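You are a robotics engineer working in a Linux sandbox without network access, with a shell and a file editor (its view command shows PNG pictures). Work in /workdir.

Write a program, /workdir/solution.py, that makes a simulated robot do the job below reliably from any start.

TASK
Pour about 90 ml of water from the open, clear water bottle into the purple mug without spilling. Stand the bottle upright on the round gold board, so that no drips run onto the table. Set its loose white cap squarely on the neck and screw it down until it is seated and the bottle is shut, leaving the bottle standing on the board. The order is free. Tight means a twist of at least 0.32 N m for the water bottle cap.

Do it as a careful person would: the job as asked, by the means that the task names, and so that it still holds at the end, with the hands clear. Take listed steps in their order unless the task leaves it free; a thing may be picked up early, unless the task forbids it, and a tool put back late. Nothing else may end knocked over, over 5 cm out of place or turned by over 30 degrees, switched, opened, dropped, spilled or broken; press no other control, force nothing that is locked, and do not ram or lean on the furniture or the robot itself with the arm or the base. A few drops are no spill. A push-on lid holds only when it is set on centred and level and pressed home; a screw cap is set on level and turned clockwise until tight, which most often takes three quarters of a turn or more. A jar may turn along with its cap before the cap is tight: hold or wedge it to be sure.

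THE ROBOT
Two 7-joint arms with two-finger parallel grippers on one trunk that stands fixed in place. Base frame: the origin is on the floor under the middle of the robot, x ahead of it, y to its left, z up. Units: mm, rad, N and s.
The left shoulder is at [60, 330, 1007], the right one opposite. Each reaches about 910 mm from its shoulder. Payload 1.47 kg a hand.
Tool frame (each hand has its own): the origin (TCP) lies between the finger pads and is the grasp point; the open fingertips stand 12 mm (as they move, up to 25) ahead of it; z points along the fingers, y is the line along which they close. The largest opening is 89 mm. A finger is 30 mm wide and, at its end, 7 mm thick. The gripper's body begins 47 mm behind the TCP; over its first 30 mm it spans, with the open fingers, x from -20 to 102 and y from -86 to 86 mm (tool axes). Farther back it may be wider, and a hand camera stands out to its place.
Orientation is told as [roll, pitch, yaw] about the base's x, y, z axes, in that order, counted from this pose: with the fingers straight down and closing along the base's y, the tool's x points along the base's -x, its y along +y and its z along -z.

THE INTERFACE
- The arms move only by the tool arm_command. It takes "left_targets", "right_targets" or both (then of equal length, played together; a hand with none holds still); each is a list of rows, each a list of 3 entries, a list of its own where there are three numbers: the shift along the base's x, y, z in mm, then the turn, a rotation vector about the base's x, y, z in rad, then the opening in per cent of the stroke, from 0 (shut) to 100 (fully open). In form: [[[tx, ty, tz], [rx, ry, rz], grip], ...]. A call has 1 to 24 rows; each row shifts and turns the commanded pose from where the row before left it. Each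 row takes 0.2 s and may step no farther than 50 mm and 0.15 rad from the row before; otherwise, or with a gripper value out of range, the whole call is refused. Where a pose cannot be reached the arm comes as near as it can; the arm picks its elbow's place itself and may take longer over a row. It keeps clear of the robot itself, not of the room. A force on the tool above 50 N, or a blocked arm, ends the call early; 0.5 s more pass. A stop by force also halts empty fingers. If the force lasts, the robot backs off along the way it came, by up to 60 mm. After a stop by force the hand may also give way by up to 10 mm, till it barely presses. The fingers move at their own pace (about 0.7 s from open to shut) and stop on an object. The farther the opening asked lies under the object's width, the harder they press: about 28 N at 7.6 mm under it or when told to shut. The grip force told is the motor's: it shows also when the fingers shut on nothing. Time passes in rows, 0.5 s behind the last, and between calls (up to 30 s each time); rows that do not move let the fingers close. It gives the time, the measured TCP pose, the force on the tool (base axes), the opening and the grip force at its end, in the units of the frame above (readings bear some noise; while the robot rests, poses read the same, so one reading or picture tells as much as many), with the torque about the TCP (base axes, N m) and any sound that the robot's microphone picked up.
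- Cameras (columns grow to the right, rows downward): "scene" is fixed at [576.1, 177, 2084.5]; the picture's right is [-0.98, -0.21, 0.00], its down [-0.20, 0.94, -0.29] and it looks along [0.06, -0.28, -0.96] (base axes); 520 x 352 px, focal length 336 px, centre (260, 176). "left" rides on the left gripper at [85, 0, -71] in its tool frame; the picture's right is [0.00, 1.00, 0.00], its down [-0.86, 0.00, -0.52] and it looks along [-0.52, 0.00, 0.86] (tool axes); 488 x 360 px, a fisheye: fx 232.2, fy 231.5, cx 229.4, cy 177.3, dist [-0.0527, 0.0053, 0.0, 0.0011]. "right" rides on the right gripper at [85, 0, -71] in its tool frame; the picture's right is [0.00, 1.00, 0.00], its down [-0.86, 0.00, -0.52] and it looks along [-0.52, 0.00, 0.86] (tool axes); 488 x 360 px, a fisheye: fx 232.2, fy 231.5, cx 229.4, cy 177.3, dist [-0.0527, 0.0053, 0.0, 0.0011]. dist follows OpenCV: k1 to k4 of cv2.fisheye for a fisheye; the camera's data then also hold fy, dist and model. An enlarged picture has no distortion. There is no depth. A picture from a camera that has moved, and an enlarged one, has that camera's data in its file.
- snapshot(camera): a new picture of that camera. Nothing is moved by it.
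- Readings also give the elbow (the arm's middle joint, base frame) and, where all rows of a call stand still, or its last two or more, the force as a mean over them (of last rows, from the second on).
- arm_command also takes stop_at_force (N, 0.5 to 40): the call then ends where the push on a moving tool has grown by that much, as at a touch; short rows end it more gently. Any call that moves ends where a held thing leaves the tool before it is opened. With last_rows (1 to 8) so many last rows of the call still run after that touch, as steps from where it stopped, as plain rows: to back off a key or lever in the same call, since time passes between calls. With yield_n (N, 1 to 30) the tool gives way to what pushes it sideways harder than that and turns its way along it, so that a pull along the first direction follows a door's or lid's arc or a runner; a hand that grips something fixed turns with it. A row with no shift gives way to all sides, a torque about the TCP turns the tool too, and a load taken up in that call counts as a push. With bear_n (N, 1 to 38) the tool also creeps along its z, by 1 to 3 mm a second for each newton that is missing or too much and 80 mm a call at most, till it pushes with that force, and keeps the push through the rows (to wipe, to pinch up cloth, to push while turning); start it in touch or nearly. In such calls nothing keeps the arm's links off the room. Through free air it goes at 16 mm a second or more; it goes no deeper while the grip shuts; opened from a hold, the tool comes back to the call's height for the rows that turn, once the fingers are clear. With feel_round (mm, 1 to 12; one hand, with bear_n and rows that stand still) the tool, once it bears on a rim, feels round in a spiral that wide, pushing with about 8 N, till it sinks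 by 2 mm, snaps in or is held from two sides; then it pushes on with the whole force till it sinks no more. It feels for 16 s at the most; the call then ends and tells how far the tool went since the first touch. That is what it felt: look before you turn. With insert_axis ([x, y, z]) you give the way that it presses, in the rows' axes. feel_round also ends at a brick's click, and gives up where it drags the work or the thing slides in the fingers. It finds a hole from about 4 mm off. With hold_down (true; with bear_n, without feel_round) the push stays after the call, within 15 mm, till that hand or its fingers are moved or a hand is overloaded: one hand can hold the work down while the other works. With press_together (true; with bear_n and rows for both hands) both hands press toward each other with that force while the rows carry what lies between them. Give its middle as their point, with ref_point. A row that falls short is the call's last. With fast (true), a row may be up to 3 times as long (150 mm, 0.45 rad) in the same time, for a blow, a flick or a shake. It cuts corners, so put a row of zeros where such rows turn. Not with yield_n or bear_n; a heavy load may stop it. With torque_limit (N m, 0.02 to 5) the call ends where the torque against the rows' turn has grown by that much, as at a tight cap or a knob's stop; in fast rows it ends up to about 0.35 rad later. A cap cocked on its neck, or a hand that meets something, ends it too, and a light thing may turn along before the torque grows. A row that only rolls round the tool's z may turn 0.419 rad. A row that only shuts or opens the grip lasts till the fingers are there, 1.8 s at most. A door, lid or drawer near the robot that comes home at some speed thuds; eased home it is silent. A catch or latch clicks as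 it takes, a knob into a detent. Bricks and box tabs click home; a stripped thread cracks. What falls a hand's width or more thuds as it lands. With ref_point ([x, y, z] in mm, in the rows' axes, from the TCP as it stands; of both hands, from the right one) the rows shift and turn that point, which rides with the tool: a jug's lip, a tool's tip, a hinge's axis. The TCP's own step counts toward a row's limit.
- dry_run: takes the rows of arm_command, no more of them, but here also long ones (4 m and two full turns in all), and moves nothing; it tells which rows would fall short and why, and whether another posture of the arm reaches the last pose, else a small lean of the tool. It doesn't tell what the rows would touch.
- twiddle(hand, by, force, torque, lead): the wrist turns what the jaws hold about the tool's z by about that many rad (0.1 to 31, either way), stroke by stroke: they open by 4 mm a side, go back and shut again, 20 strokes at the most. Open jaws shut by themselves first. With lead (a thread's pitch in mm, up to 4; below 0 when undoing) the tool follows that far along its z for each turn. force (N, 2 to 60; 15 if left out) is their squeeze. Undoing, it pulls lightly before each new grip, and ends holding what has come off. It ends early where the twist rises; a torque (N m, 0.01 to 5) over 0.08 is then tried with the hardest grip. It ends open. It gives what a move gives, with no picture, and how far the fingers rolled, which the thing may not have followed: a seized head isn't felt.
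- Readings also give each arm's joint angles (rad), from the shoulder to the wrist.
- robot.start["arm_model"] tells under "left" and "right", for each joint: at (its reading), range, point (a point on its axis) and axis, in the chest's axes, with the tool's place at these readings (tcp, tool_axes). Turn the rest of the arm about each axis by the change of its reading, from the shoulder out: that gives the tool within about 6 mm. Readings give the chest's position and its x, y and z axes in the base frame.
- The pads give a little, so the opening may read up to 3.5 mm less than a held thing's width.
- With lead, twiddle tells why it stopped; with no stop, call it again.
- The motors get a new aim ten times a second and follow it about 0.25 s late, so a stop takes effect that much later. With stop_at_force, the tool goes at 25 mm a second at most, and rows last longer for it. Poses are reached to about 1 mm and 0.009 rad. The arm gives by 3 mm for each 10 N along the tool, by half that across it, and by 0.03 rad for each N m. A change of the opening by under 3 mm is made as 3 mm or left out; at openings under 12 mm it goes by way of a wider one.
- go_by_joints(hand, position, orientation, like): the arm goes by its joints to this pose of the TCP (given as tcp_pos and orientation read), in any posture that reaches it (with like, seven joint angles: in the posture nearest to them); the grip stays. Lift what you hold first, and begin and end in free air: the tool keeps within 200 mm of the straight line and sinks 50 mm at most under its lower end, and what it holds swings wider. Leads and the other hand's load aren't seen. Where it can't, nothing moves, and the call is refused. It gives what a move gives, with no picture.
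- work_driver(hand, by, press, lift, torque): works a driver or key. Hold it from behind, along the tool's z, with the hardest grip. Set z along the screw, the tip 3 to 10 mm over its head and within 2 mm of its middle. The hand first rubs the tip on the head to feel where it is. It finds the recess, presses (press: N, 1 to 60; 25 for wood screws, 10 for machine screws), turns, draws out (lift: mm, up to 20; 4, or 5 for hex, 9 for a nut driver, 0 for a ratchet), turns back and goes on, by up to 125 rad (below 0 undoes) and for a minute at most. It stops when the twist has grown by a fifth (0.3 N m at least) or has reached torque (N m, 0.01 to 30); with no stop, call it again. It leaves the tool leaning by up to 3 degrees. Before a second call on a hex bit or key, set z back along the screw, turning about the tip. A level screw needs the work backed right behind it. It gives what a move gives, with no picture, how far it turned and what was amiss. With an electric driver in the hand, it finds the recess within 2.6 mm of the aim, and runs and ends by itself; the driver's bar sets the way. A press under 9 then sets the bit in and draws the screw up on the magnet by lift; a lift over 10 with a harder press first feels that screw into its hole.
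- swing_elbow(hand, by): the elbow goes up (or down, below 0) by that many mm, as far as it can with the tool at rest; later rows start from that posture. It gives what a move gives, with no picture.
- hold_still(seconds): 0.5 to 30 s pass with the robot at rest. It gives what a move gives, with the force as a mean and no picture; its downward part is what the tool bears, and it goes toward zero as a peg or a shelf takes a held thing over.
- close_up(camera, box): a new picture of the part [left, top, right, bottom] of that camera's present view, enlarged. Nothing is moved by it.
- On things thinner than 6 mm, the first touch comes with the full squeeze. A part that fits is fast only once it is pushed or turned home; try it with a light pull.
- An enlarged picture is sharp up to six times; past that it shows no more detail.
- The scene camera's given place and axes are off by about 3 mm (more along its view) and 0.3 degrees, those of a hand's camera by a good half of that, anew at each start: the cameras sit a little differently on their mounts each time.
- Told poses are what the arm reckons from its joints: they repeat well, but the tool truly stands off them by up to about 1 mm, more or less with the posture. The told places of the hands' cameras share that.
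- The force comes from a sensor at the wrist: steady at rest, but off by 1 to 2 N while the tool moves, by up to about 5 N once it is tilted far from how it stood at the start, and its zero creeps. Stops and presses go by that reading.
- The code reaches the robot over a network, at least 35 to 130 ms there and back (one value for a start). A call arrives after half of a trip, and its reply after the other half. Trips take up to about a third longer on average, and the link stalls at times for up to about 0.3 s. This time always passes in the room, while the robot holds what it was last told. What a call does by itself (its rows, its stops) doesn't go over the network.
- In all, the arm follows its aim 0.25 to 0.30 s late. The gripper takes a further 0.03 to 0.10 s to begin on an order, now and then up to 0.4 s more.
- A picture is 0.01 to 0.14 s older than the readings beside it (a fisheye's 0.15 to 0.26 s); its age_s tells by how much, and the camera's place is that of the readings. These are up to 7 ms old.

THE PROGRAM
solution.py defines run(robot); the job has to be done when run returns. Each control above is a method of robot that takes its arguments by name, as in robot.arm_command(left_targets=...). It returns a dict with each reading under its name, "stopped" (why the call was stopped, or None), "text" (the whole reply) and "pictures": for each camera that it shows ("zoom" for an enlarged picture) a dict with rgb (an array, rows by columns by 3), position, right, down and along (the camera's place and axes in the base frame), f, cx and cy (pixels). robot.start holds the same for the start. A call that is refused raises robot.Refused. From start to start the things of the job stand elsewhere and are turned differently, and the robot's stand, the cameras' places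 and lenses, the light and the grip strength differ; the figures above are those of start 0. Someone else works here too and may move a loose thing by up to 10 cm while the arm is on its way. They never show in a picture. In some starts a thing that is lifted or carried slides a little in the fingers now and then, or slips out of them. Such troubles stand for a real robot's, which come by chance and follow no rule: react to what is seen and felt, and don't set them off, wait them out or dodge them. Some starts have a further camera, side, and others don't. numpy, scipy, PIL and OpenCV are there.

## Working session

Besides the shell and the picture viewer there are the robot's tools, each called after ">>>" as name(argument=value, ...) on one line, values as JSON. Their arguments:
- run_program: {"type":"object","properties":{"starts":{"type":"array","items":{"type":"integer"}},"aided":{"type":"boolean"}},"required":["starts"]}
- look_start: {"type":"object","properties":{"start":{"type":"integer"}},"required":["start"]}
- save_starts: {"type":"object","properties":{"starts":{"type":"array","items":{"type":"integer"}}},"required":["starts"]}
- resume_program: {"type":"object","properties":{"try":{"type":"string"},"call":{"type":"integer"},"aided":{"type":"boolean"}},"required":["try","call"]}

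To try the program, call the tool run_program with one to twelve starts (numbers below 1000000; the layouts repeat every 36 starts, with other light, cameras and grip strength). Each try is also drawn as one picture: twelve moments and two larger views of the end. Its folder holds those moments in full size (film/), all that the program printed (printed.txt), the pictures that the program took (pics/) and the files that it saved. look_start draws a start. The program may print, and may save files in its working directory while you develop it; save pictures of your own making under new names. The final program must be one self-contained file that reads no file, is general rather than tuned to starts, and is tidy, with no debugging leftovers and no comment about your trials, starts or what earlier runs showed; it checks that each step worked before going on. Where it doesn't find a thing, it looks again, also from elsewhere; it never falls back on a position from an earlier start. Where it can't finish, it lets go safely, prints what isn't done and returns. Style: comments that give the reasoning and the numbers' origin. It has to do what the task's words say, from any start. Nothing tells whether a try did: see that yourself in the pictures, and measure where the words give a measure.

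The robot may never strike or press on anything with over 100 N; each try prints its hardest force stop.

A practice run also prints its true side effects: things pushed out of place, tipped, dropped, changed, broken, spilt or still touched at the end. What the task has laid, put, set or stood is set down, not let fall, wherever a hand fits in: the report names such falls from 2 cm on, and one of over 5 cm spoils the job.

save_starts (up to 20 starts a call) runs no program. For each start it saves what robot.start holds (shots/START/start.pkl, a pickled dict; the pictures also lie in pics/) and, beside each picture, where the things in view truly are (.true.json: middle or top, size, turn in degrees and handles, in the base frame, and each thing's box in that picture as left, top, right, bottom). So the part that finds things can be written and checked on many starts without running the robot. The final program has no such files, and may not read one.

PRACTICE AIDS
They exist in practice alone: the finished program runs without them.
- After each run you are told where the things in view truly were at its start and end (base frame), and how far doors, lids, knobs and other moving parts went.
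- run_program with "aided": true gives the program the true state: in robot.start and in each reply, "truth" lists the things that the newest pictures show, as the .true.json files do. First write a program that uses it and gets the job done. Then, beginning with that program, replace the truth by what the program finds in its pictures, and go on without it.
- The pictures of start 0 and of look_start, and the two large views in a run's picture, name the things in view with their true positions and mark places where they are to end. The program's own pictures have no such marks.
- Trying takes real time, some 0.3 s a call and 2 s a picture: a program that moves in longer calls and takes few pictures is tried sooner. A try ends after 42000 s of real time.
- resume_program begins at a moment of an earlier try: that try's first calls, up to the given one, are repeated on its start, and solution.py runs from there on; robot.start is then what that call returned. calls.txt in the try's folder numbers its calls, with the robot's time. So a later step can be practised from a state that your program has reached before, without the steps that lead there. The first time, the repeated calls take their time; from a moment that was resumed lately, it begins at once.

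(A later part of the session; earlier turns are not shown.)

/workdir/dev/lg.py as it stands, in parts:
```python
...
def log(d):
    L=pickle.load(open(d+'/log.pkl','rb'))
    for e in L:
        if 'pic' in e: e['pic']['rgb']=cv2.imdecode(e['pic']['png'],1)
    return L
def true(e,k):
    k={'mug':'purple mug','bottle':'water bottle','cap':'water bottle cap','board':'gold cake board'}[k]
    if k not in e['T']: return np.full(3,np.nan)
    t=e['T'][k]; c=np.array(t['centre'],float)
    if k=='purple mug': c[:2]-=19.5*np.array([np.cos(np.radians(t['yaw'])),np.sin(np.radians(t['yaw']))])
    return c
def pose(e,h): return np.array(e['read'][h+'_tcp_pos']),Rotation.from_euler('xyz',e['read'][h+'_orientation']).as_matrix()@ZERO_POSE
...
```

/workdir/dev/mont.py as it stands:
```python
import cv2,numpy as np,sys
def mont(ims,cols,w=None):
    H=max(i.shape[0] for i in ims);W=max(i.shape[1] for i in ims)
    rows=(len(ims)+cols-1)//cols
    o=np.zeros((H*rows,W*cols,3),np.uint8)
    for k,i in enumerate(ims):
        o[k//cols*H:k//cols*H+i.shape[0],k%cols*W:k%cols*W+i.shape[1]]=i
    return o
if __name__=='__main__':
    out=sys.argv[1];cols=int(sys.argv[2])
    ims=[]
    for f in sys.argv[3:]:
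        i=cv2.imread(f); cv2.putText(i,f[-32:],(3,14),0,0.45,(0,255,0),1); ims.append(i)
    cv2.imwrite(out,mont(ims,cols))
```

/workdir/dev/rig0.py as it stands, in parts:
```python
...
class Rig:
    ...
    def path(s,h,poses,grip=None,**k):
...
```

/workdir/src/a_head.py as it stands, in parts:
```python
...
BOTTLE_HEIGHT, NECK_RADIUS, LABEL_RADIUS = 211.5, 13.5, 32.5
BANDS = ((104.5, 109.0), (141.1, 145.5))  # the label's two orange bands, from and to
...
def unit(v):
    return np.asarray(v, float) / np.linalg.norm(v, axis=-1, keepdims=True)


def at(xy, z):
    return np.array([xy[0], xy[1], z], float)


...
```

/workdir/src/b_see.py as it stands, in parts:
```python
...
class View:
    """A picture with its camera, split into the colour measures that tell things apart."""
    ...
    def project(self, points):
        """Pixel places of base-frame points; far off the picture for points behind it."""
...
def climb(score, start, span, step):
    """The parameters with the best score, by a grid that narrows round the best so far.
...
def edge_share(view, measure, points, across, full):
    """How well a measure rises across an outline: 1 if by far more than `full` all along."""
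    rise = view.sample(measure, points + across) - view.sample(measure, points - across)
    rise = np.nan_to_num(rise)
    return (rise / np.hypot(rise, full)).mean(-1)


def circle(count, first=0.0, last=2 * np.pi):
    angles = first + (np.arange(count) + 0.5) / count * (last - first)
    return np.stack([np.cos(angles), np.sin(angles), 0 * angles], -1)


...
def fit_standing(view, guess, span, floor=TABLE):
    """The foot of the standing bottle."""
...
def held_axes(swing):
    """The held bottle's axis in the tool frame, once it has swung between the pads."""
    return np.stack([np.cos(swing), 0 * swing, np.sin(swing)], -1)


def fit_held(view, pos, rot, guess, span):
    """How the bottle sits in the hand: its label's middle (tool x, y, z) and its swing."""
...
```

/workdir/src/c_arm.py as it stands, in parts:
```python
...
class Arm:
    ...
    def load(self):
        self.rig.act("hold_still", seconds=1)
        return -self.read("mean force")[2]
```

View /workdir/dev/m1.png

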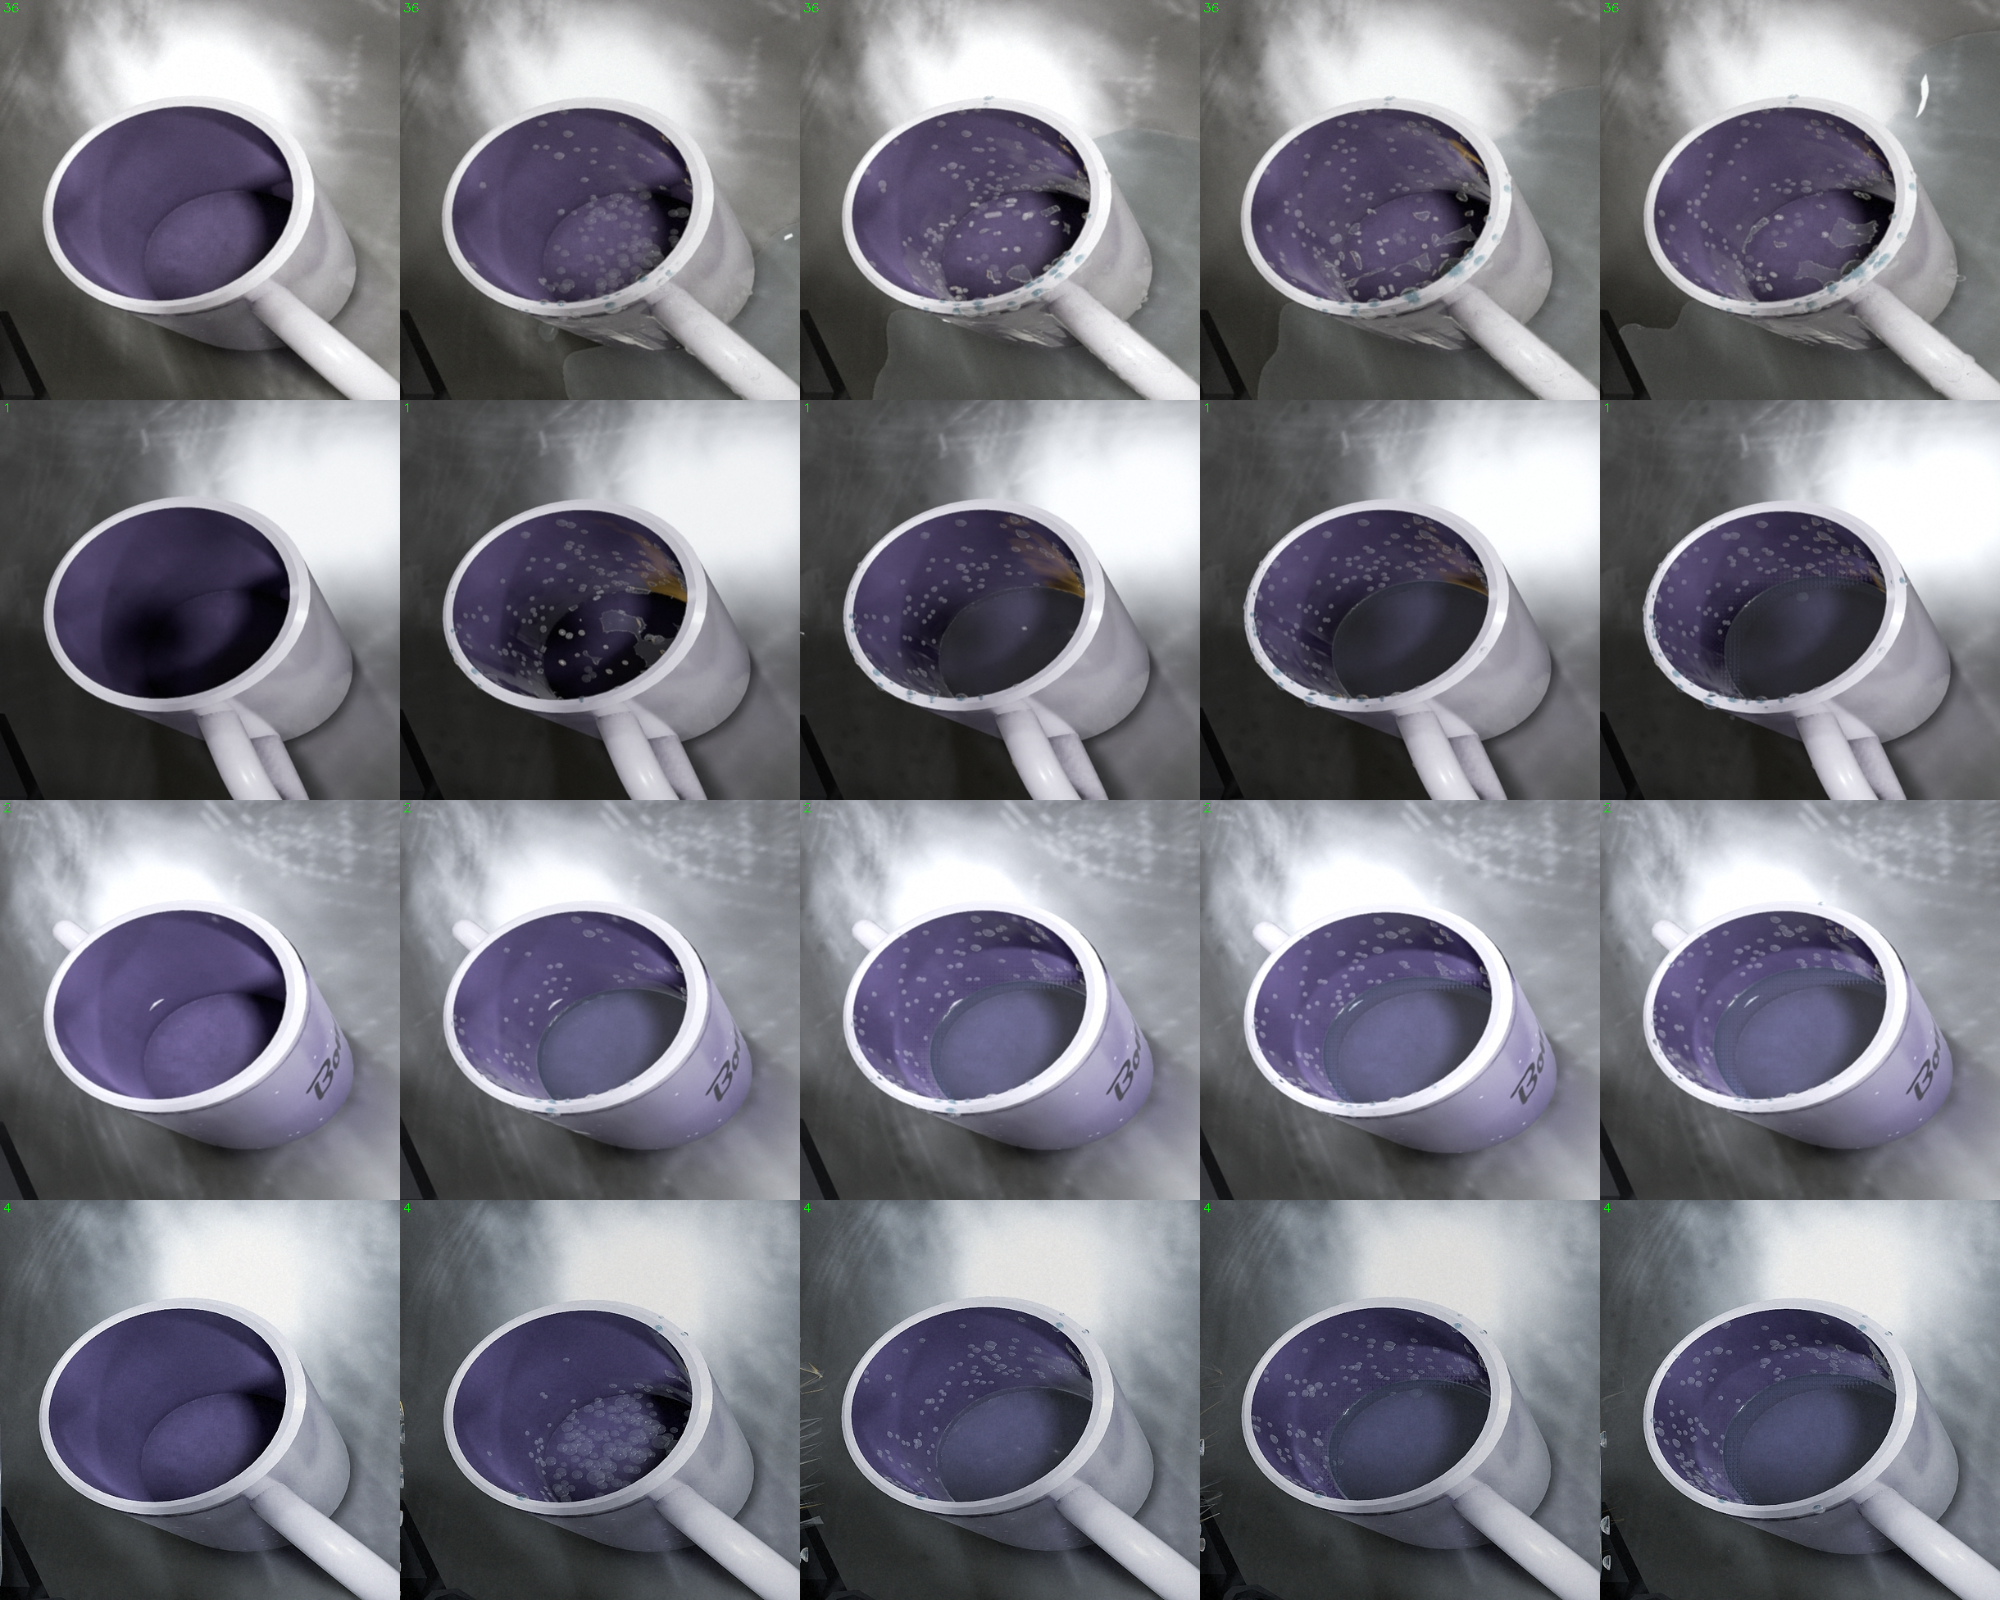

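View /workdir/runs/012_start36/film.png

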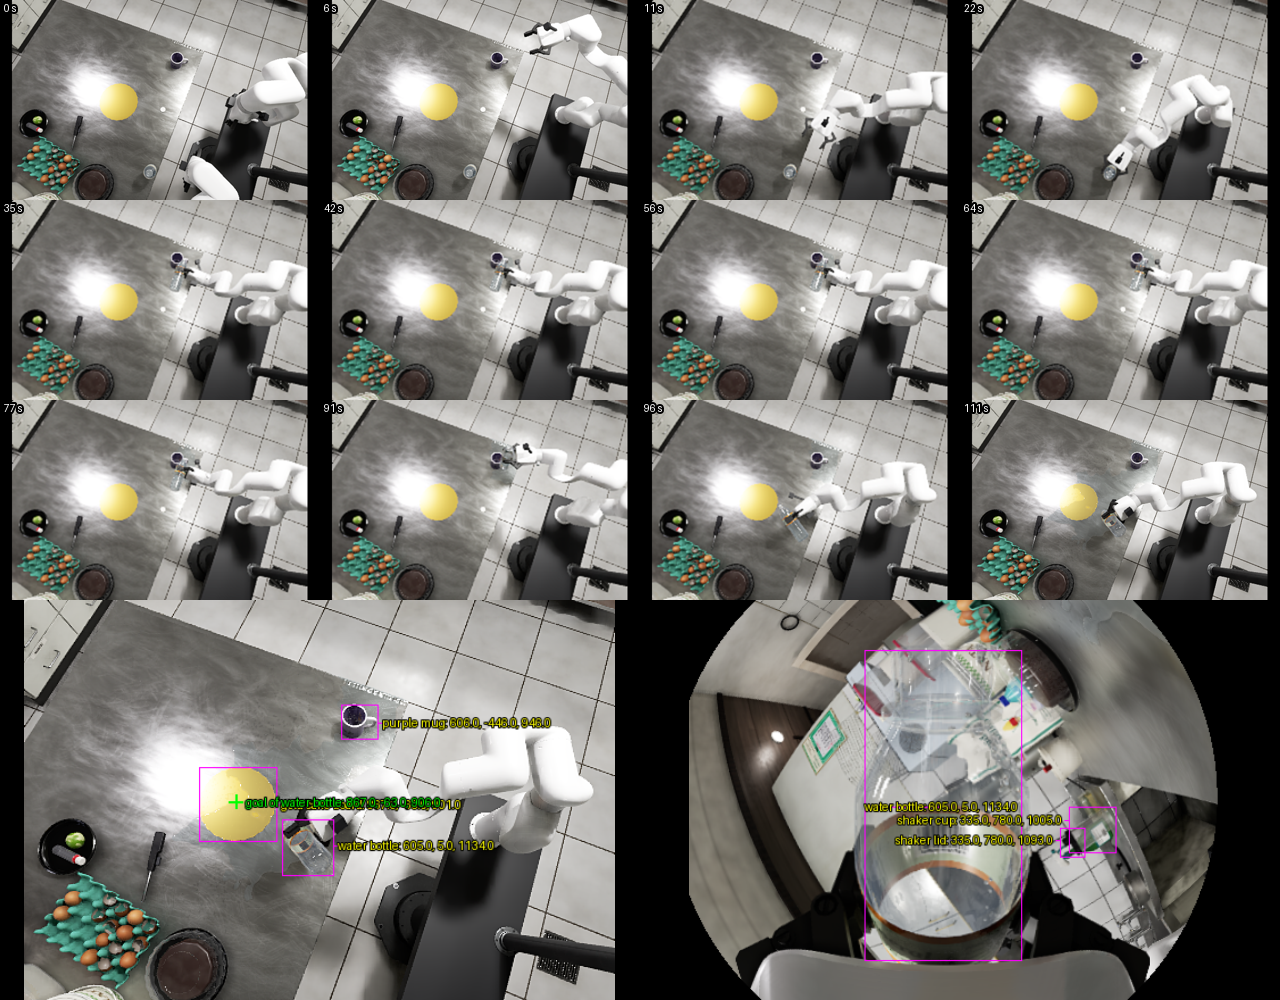

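```bash
cd /workdir; cat > dev/v5.py <<'E'
import sys; sys.path.insert(0,'/workdir/dev')
from lg import *
def draw(im,v,p,R,h,col,k=1.5):
    ax=R@held_axes(np.array(h[3])); m=p+R@h[:3]; e1=unit(np.cross(ax,R[:,1])); e2=np.cross(ax,e1)
    for b in BANDS:
        for hh in b:
            P=m+ax*(hh-125)+LABEL_RADIUS*(circle(60)[:,:1]*e1+circle(60)[:,1:2]*e2)
            for u in v.project(P): cv2.circle(im,(int(u[0]*k),int(u[1]*k)),1,col,-1)
ims=[]
for s in (36,1,2,4):
    L=log(f'runs/012_start{s}'); n=0
    for i,e in enumerate(L):
        if e['name']=='snapshot' and ('grasp_bottle' in e['stack'] or 'check_hold' in e['stack']):
            v=View(e['pic']); p,R=pose(e,'right'); B=true(e,'bottle'); t=np.r_[R.T@(B-p)+[19.3,0,0],0]
            if 'bottle_is_there' in e['stack']:
                f,q=fit_standing(v,B,20); print(s,i,'stand',R.T@(f-at(B,900)),round(q,2)); continue
            h,q=fit_held(v,p,R,t,[2.5,2.5,2.5,.05]); h2,q2=fit_held(v,p,R,[0,h[1],-4,0],[25,0,17,.25])
            print(s,i,t[:3],h*[1,1,1,57],round(q,2),h2*[1,1,1,57],round(q2,2))
            if n in(0,2,3):
                im=cv2.resize(e['pic']['rgb'][:,:,::-1],None,fx=1.5,fy=1.5,interpolation=cv2.INTER_CUBIC); draw(im,v,p,R,t,(0,255,0)); 
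                if np.abs(h2-h).max()>3: draw(im,v,p,R,h2,(0,0,255))
                ims.append(im[:,120:600])
            n+=1
cv2.imwrite('dev/m1.png',mont(ims,4))
E
python3 dev/v5.py
```

```text
36 9 stand [-0.  -1.8  1.2] 0.4
36 11 stand [-0.  -1.5  2. ] 0.58
36 15 [ 0.3  0.3 -4. ] [-0.5 -0.5 -2.9 -0.9] 0.38 [-3.4 -0.5 13.5 16.6] 0.42
36 20 [-0.3 -0.5 -4.3] [-0.3 -1.7 -3.4 -0.7] 0.43 [-0.3 -1.7 -3.4 -0.7] 0.43
36 24 [ 0.1 -0.4 -4.4] [-0.8 -1.4 -3.1 -1.4] 0.37 [-0.8 -1.4 -3.2 -1.2] 0.37
36 30 [-0.1  0.3 -4.2] [-0.7 -1.1 -3.2 -1.2] 0.39 [-0.8 -1.1 -3.2 -1.2] 0.39
36 36 [ 0.2 -0.  -3.8] [-1.5 -1.7 -3.1 -1.2] 0.41 [-3.6 -1.7 12.7 16.6] 0.44
36 42 [ 0.6 -0.2 -4.4] [-0.2 -1.6 -4.3 -0.4] 0.43 [-3.8 -1.6 12.7 16.4] 0.45
36 48 [ 0.4 -0.3 -4.5] [-0.7 -1.8 -3.9 -0.5] 0.43 [-3.9 -1.8 12.9 16.4] 0.45
1 9 stand [0.  1.4 0.6] 0.45
1 11 stand [ 0.   0.7 -2.1] 0.58
1 15 [ 0.2  0.2 -1.7] [-4.   0.2  2.5 -0.9] 0.4 [-4.1  0.2  2.6 -0.9] 0.4
1 20 [-0.7  0.8 -1.5] [-4.  -0.3  2.1 -0.5] 0.42 [-4.4 -0.3  2.4 -0.7] 0.42
1 24 [-0.6  0.5 -1. ] [-4.2 -0.9  2.4 -1.1] 0.35 [-4.4 -0.9  2.6 -1.1] 0.35
1 30 [ 1.1 -0.8 -2.6] [-3.3 -1.7  1.8 -1.1] 0.35 [-3.1 -1.7  1.6 -1.1] 0.35
1 36 [ 0.3  0.2 -1.4] [-4.6 -1.3  2.3 -1.1] 0.36 [-4.4 -1.3  2.2 -1.1] 0.36
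1 42 [ 0.4 -0.8 -1.4] [-4.1 -1.7  2.  -0.9] 0.38 [-4.1 -1.7  2.1 -1.1] 0.38
1 48 [ 0.8  0.1 -1.1] [-3.9 -0.6  2.5 -0.7] 0.38 [-3.8 -0.6  2.6 -0.7] 0.38
2 9 stand [-0.  -2.6 -1.4] 0.44
2 11 stand [-0.  -2.3 -2.9] 0.58
2 15 [0.5 0.2 0.7] [-3.4 -1.5  2.4 -0.4] 0.38 [-3.4 -1.5  2.4 -0.4] 0.38
2 20 [0.5 0.7 0.7] [-3.1 -2.5  1.3  0.2] 0.44 [-3.1 -2.5  1.3  0.2] 0.44
2 24 [-0.1 -0.7  0.5] [-4.1 -2.3  1.2  0. ] 0.4 [-4.1 -2.3  1.2  0. ] 0.4
2 30 [ 0.2 -0.8 -0.2] [-4.2 -2.1  0.9  0. ] 0.44 [-4.2 -2.1  0.8  0. ] 0.44
2 36 [ 1.1 -0.7 -0.3] [-4.2 -2.6  1.1  0. ] 0.44 [-4.2 -2.6  1.2  0. ] 0.44
2 42 [ 1.  -0.9  0.2] [-4.6 -2.3  0.8  0. ] 0.45 [-4.7 -2.3  0.8  0. ] 0.45
2 48 [ 0.1 -0.9  0.1] [-4.8 -2.2  1.4  0.2] 0.45 [-4.8 -2.2  1.5  0. ] 0.45
4 9 stand [-0.  -0.9  4.3] 0.48
4 11 stand [-0.1 -1.5  9.1] 0.47
4 15 [  1.4  -0.4 -11.7] [ 2.5 -1.3 -9.9 -0.7] 0.32 [-1.9 -1.3  4.4 12.3] 0.33
4 20 [  0.8  -0.4 -12.1] [  2.7  -1.3 -10.5  -0.5] 0.37 [-2.5 -1.3  5.1 12.5] 0.36
4 24 [  0.6   0.3 -12.1] [  1.6  -1.4 -10.5  -0.7] 0.33 [  1.6  -1.4 -10.6  -0.7] 0.33
4 30 [  0.1  -0.4 -12.2] [  2.1  -1.8 -11.6  -0.2] 0.34 [-3.4 -1.8  4.1 12.6] 0.31
4 36 [  0.8  -0.  -12.5] [  1.9  -1.7 -10.9  -0.4] 0.37 [  1.9  -1.7 -10.9  -0.5] 0.37
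4 42 [  0.5  -0.2 -11.3] [  2.5  -1.2 -11.2  -0.2] 0.36 [  2.5  -1.2 -11.2  -0.2] 0.36
4 48 [  0.6   0.1 -11.3] [  2.   -1.1 -11.   -0.4] 0.38 [  2.2  -1.1 -11.   -0.4] 0.38
```

View /workdir/dev/m1.png

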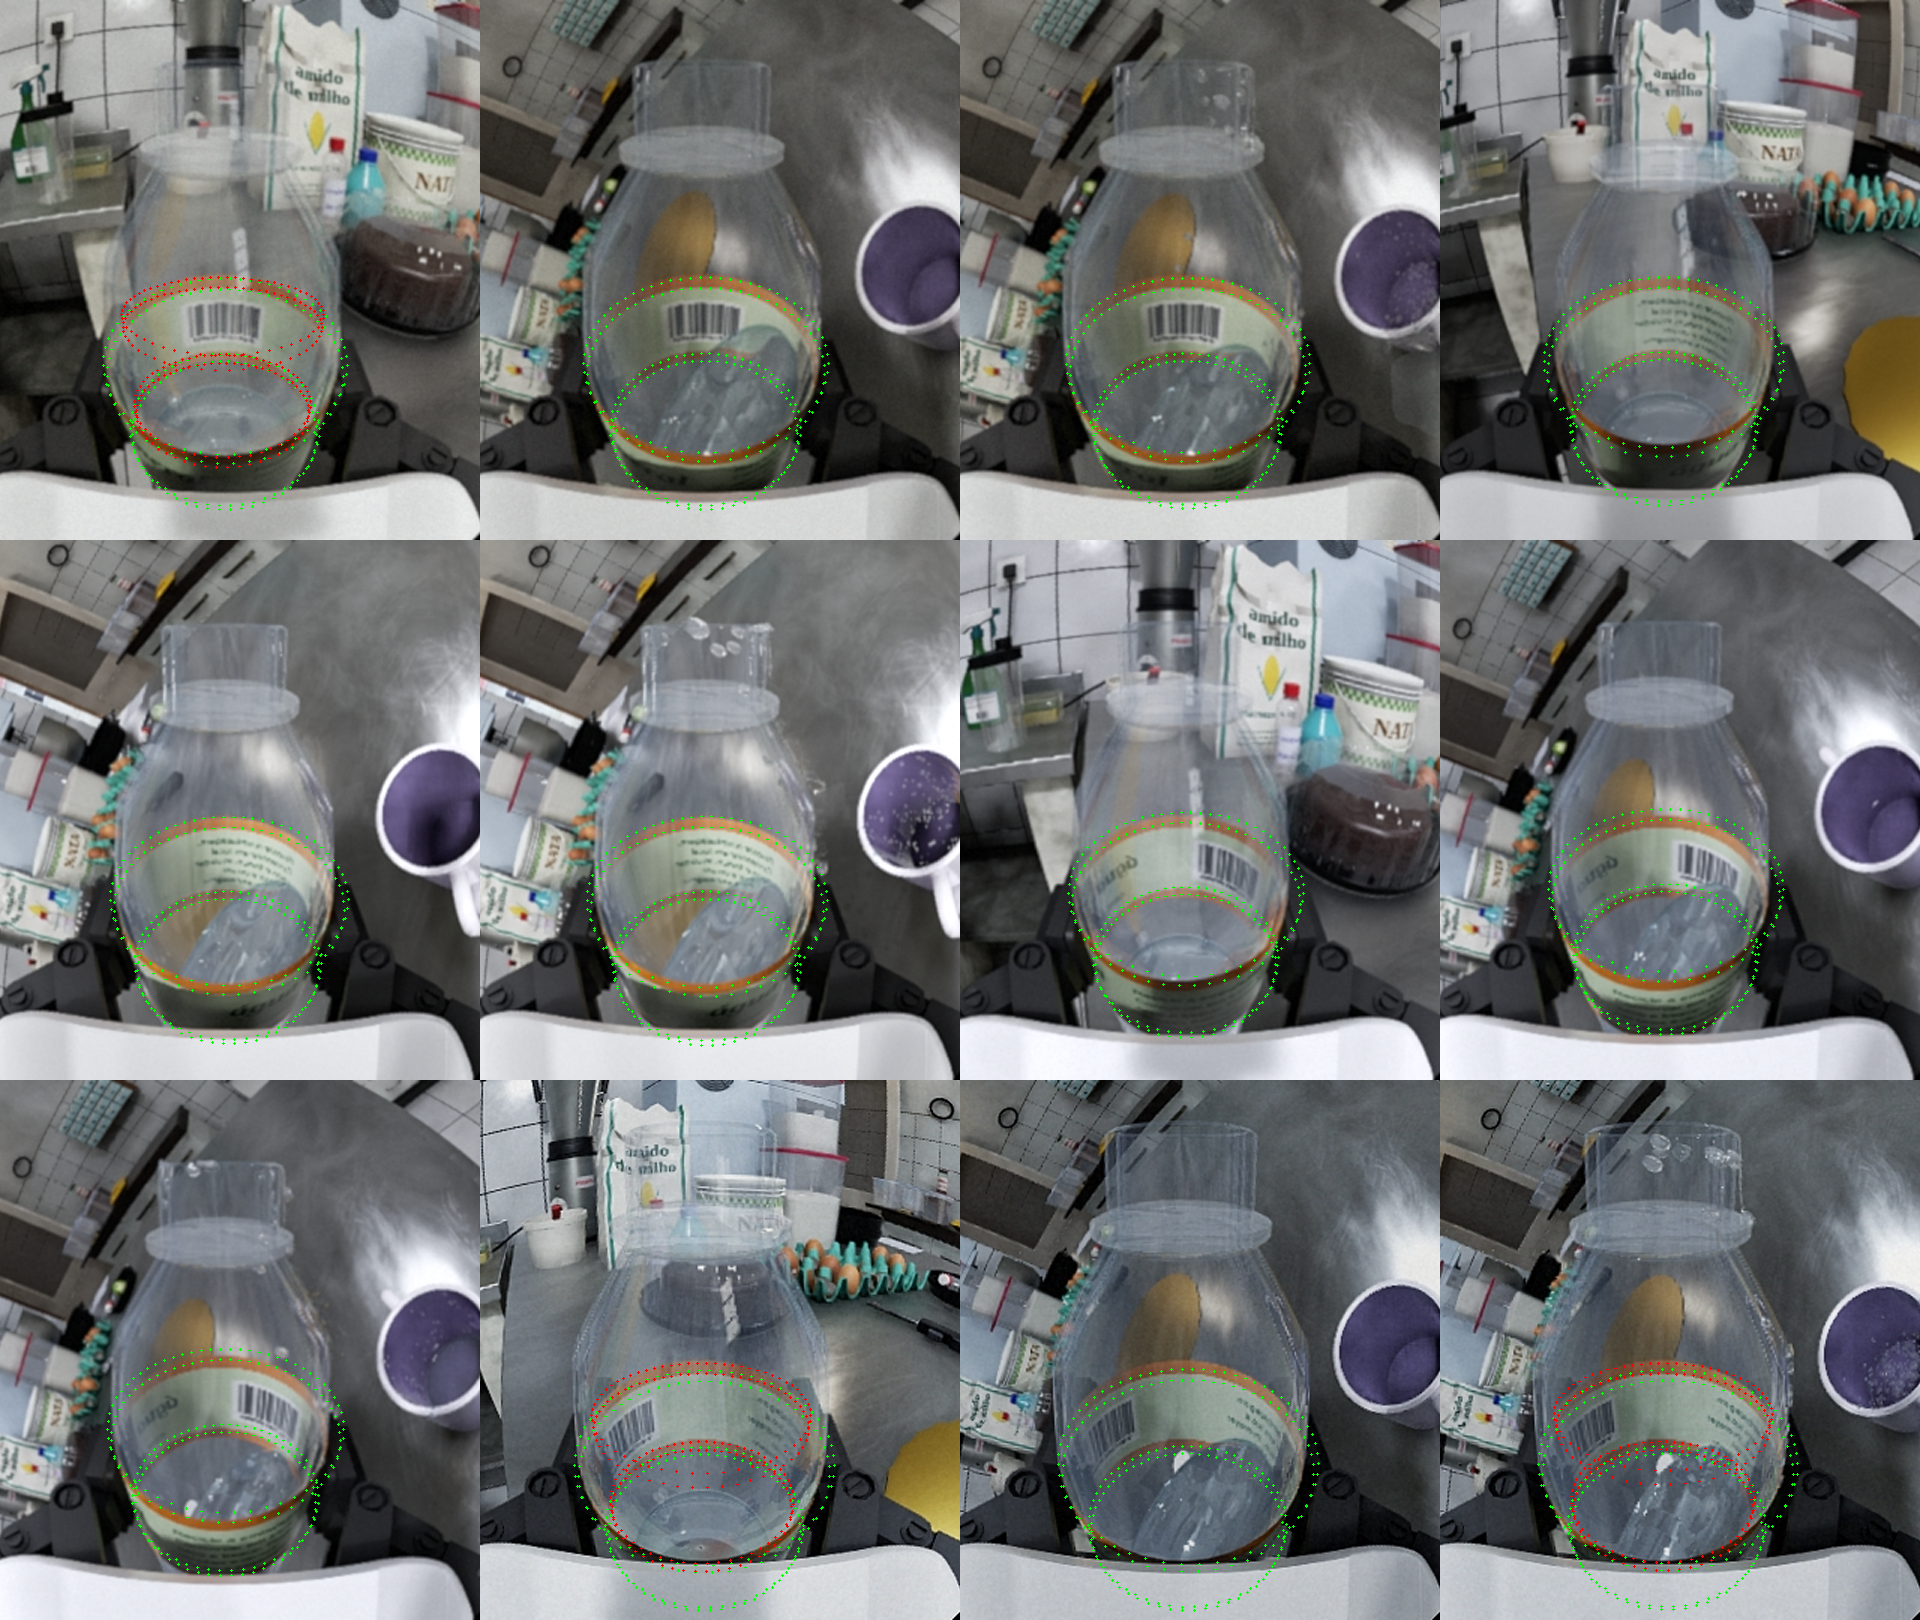

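```bash
cd /workdir; cat > dev/v6.py <<'E'
import sys; sys.path.insert(0,'/workdir/dev')
from lg import *
ims=[]
for s in (36,1,2,4,7,12):
  st=pickle.load(open(f'shots/{s}/start.pkl','rb'))
  for h in ('right',):
    v=View(st['pictures'][h]); p,R=pose({'read':st},h); k=4
    im=cv2.resize((255*(st['pictures'][h]['rgb'][:,:,::-1]/255.)**.55).astype(np.uint8),None,fx=k,fy=k,interpolation=cv2.INTER_CUBIC)
    for sg in (-1,1):
        g=st[h+'_finger_gap']/2
        for a,b in (((15,g,12),(-15,g,12)),((15,g,12),(15,g,-25)),((-15,g,12),(-15,g,-25)),((15,g,12),(15,g+7,12)),((15,g+7,12),(15,g+7,-25))):
            P=np.linspace(a,b,12)*[1,sg,1]
            for u in v.project(p+P@R.T): cv2.circle(im,(int(u[0]*k),int(u[1]*k)),1,(0,255,0),-1)
    ims.append(im[190*k:330*k,90*k:370*k]); print(R.T@(v.position-p),st[h+'_finger_gap'])
cv2.imwrite('dev/m1.png',mont(ims,2))
E
python3 dev/v6.py
```

```text
[ 84.9   1.3 -71.5] 88.9
[ 84.    1.1 -71.2] 88.8
[ 85.3   1.1 -71. ] 88.7
[ 84.8   0.9 -71.2] 88.7
[ 84.   -0.2 -70.9] 88.8
[ 84.9   1.3 -70.9] 88.7
```

View /workdir/dev/m1.png

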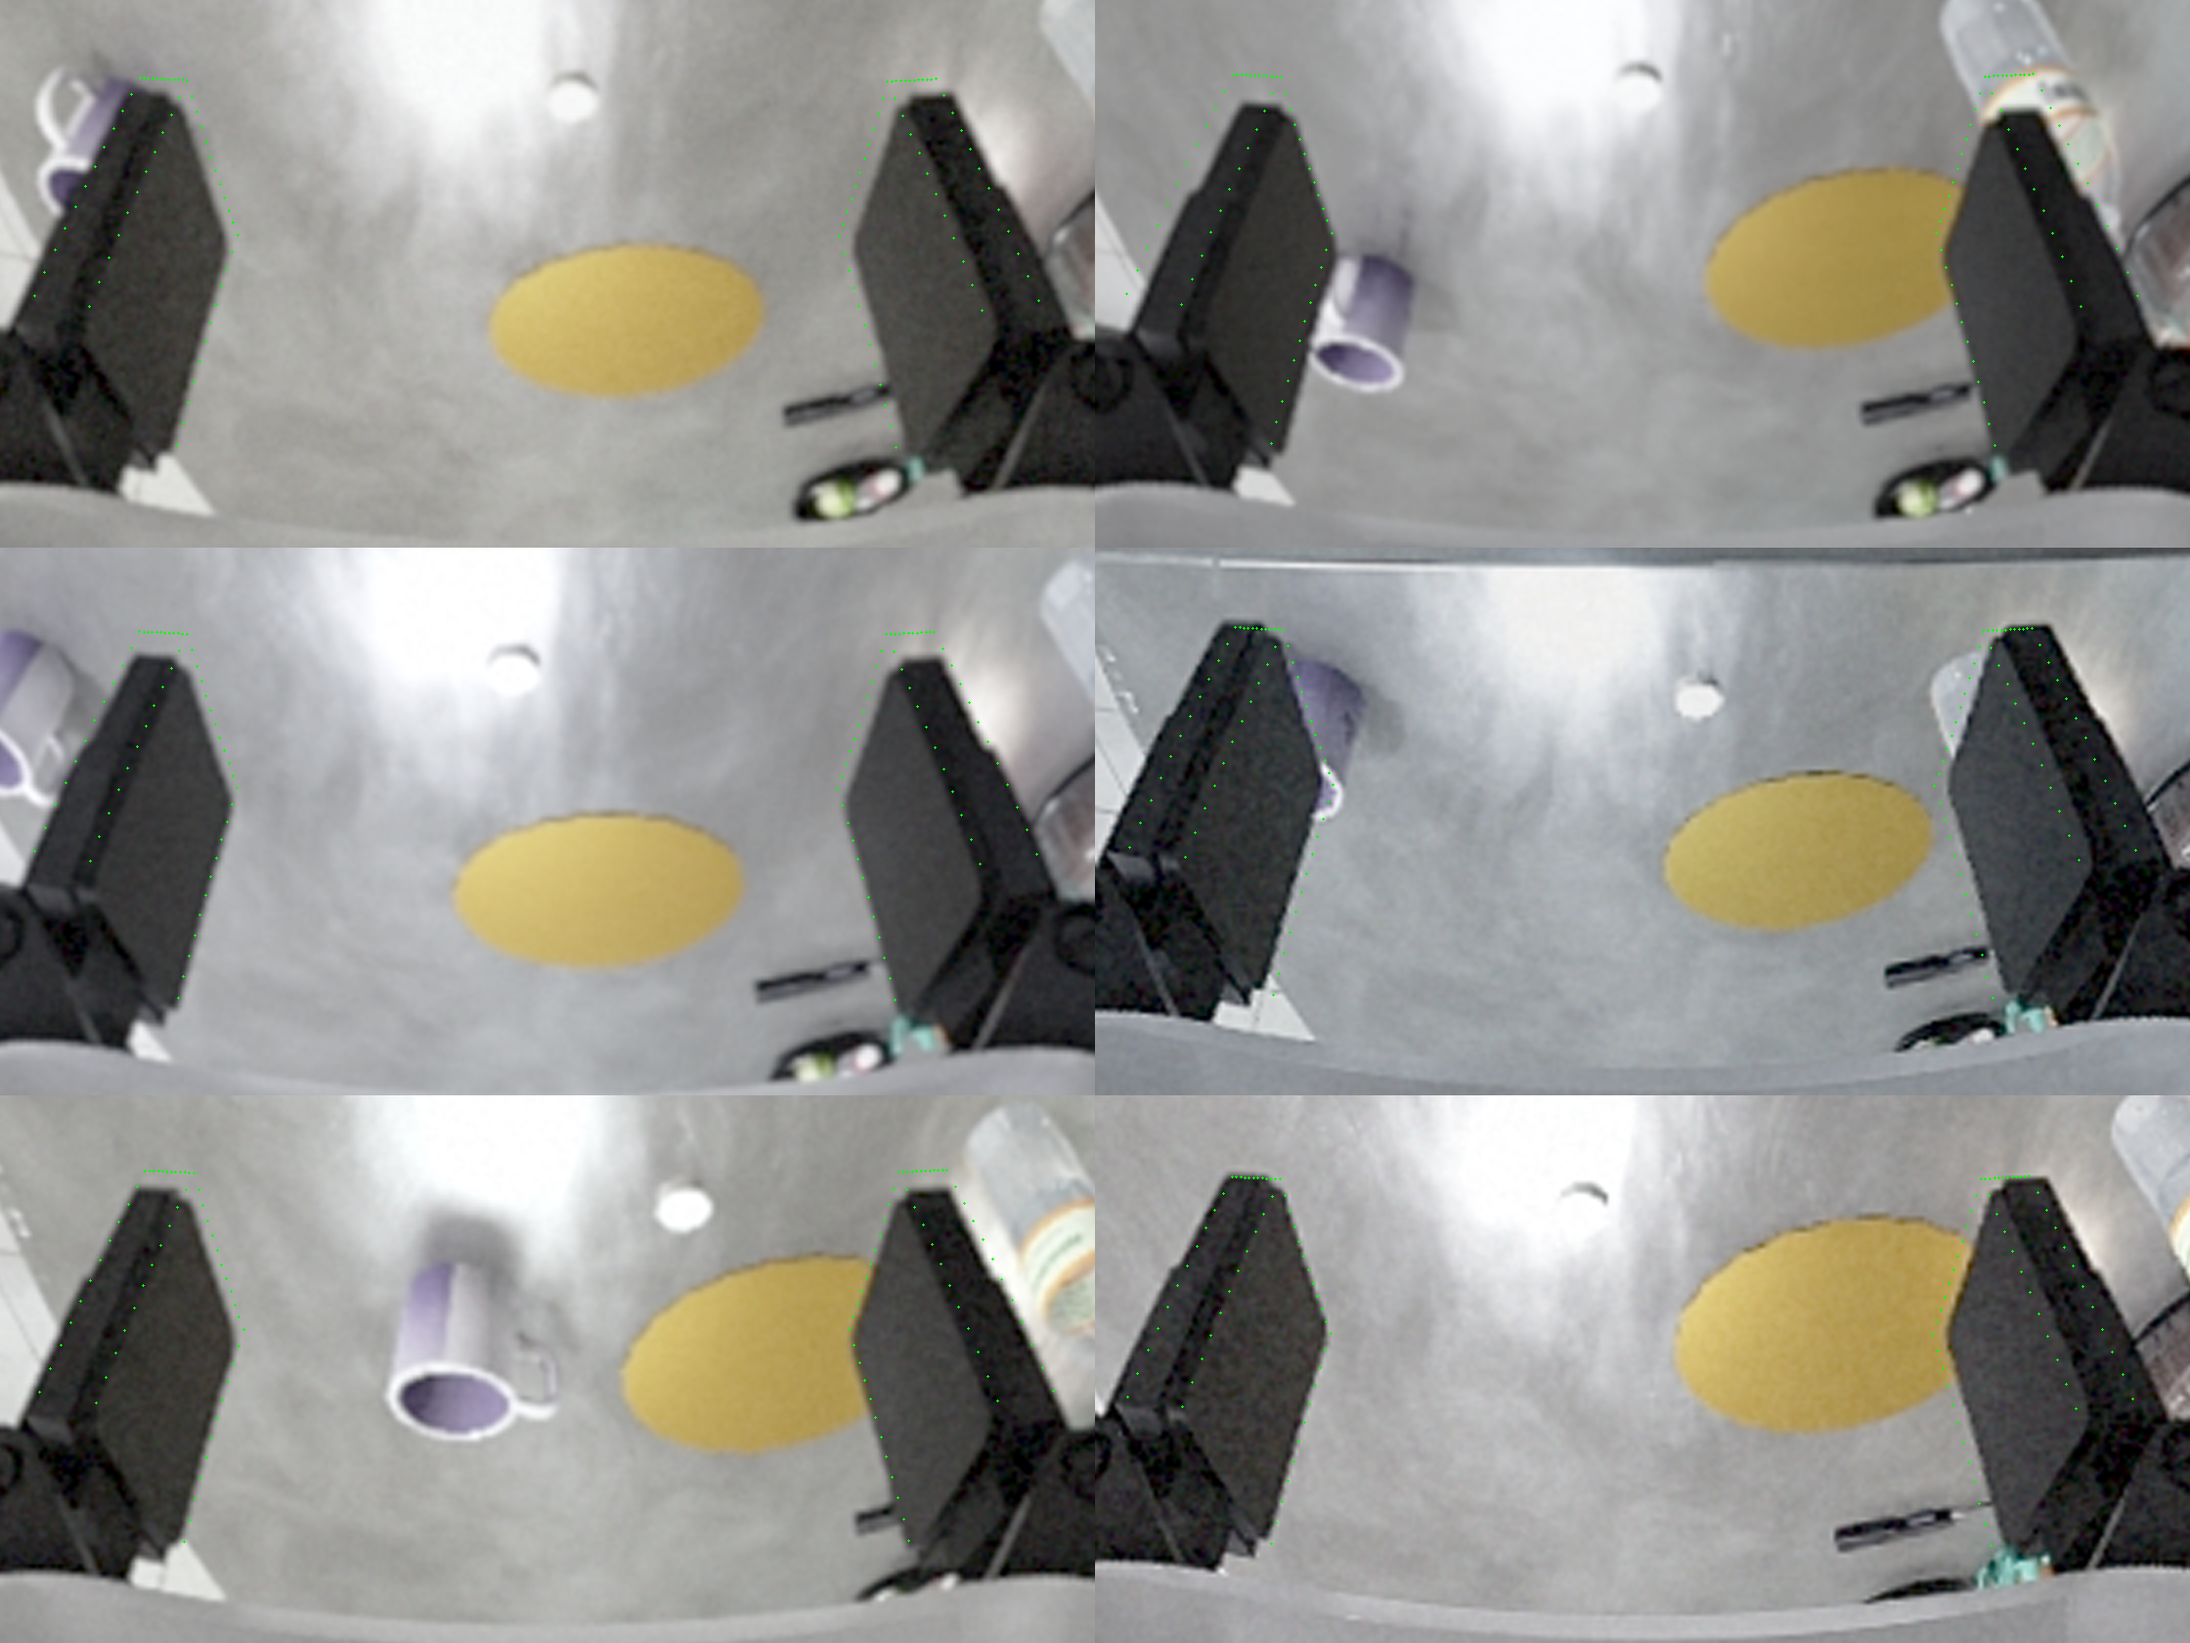

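```bash
cd /workdir; cat > dev/t3.py <<'E'
import sys; sys.path.insert(0,'/workdir/dev')
from lg import *
np.set_printoptions(precision=2)
def model(g,xh,zt,t,dg=0):
    g=g/2+dg
    E=[((12,g,zt),(-12,g,zt),(0,0,1)),((-xh,g,zt-3),(-xh,g,-22),(-1,0,0)),((xh,g+1,zt),(xh,g+t-1,zt),(.6,0,.8)),((xh,g+t,zt-2),(xh,g+t,-3),(0,1,0))]
    P=np.concatenate([np.linspace(a,b,8) for a,b,c in E]); A=np.repeat([c for a,b,c in E],8,0).astype(float)
    A=A*np.repeat([2,2,1,1],8)[:,None]
    return np.r_[P,P*[1,-1,1]],np.r_[A,A*[1,-1,1]]
def fit(v,p,R,g,par,start=(0,0,0),span=7):
    P,A=model(g,*par)
    def score(tr,step): return edge_share(v,v.light,p+(P+tr[:,None])@R.T,A@R.T*max(step,.6),0.8)
    return climb(score,start,[span]*3,[1.5]*3)
D=[]
for s in range(40):
    st=pickle.load(open(f'shots/{s}/start.pkl','rb'))
    for h in ('right','left'):
        v=View(st['pictures'][h]); p,R=pose({'read':st},h); D.append((s,h,v,p,R,st[h+'_finger_gap']))
print(np.mean([R.T@(v.position-p) for s,h,v,p,R,g in D[::2]],0),np.std([R.T@(v.position-p) for s,h,v,p,R,g in D[::2]],0),np.mean([R.T@(v.position-p) for s,h,v,p,R,g in D[1::2]],0))
for e in log('runs/012_start36'):
    if e['name']=='snapshot' and e['args']['camera']=='right': p,R=pose(e,'right'); print(R.T@(e['pic']['position']-p),end='')
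print()
for par in ((15,12,7,0),(14,12,7,0),(15,11,7,0),(15,12,6,0),(15,12,8,0),(14,11,7,0),(14,11,7,.5),(14.5,11.5,7,0),(15,12,7,.5)):
    r=[fit(v,p,R,g,par) for s,h,v,p,R,g in D]; d=np.array([x[0] for x in r]); q=np.array([x[1] for x in r])
    print(par,d.mean(0),d.std(0),q.mean().round(4),q.min().round(2))
E
python3 dev/t3.py
```

```text
[ 85.12   0.1  -71.14] [0.86 0.83 0.19] [ 85.01  -0.03 -70.44]
[ 85.87  -1.25 -70.04][ 85.61  -0.23 -69.34][ 85.81  -0.46 -69.36][ 85.61  -0.11 -69.53][ 85.31  -1.39 -69.97][ 84.25  -1.02 -70.18][ 84.56  -1.14 -70.24][ 84.85  -0.8  -70.23][ 84.47  -1.48 -70.34][ 84.71  -1.21 -70.59][ 84.47  -1.38 -70.49]
(15, 12, 7, 0) [ 0.51 -0.12 -2.57] [1.81 1.34 1.74] 0.7219 0.58
(14, 12, 7, 0) [ 1.   -0.12 -2.27] [1.81 1.34 1.75] 0.7261 0.6
(15, 11, 7, 0) [ 0.51 -0.12 -1.58] [1.82 1.34 1.75] 0.722 0.58
(15, 12, 6, 0) [ 1.2  -0.13 -3.05] [1.81 1.33 1.73] 0.7174 0.59
(15, 12, 8, 0) [-0.27 -0.13 -2.07] [1.85 1.34 1.77] 0.6635 0.52
(14, 11, 7, 0) [ 0.98 -0.13 -1.26] [1.82 1.34 1.77] 0.7262 0.6
(14, 11, 7, 0.5) [ 0.17 -0.12 -0.33] [1.84 1.34 1.77] 0.7113 0.59
(14.5, 11.5, 7, 0) [ 0.76 -0.12 -1.93] [1.83 1.33 1.75] 0.7372 0.6
(15, 12, 7, 0.5) [-0.31 -0.12 -1.67] [1.83 1.34 1.76] 0.7284 0.59
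```

```bash
cd /workdir; cat > dev/t4.py <<'E'
import sys; sys.path.insert(0,'/workdir/dev')
import lg
from lg import *
from scipy.optimize import minimize
np.set_printoptions(precision=2)
M0=np.array([85,0,-71.])
def model(g,xh,zt,t,dg=0,x0=0):
    g=g/2+dg
    E=[((12,g,zt),(-12,g,zt),(0,0,1)),((-xh,g,zt-3),(-xh,g,-22),(-1,0,0)),((xh,g+1,zt),(xh,g+t-1,zt),(.6,0,.8)),((xh,g+t,zt-2),(xh,g+t,-3),(0,1,0))]
    P=np.concatenate([np.linspace(a,b,8) for a,b,c in E])+[x0,0,0]; A=np.repeat([c for a,b,c in E],8,0).astype(float)
    A=A*np.repeat([2,2,1,1],8)[:,None]
    return np.r_[P,P*[1,-1,1]],np.r_[A,A*[1,-1,1]]
def fit(v,p,R,g,par,start=(0,0,0),span=7.5,step=1.5):
    P,A=model(g,*par)
    def score(tr,step): return edge_share(v,v.light,p+(P+tr[:,None])@R.T,A@R.T*max(step,.6),0.8)
    return climb(score,start,[span]*3,[step]*3)
D=[]
for s in range(40):
    st=pickle.load(open(f'shots/{s}/start.pkl','rb'))
    for h in ('right','left'):
        v=View(st['pictures'][h]); p,R=pose({'read':st},h); v.position=p+R@M0; D.append((s,h,v,p,R,st[h+'_finger_gap']))
par=np.array([14.5,10,7,0.])
for it in range(3):
    r=[fit(v,p,R,88.8,par) for s,h,v,p,R,g in D]; d=np.array([x[0] for x in r]); q=np.array([x[1] for x in r])
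    print(par,d.mean(0),d.std(0),q.mean().round(4),q.min().round(2))
    d0=d-d.mean(0)
    def f(par):
        P,A=model(88.8,*par)
        return -np.mean([edge_share(v,v.light,p+(P+dd)[None]@R.T,A@R.T*.6,.8)[0] for (s,h,v,p,R,g),dd in zip(D,d0)])
    par=minimize(f,par,method='Nelder-Mead',options=dict(xatol=.03,fatol=1e-5,initial_simplex=par+np.r_[np.zeros((1,4)),np.eye(4)*.6])).x
print(np.corrcoef(d.T))
for s in (0,36,1,2,4): print(s,d[2*s],q[2*s])
E
python3 dev/t4.py
```

```text
[14.5 10.   7.   0. ] [ 0.7  -0.16 -0.65] [1.59 1.05 1.73] 0.7371 0.6
[14.58 10.04  7.08  0.36] [ 0.02 -0.16 -0.01] [1.59 1.06 1.75] 0.7351 0.6
[14.57 10.04  7.09  0.36] [ 0.02 -0.16 -0.02] [1.59 1.06 1.74] 0.7351 0.6
[[ 1.   -0.06 -0.45]
 [-0.06  1.    0.18]
 [-0.45  0.18  1.  ]]
0 [ 1.78  1.03 -2.06] 0.7469253540039062
36 [ 1.41 -0.94 -1.41] 0.6998227834701538
1 [-2.72 -0.19  0.47] 0.7342144846916199
2 [-1.88 -1.03 -0.94] 0.7379982471466064
4 [ 3.   -0.66  0.19] 0.7763619422912598
```

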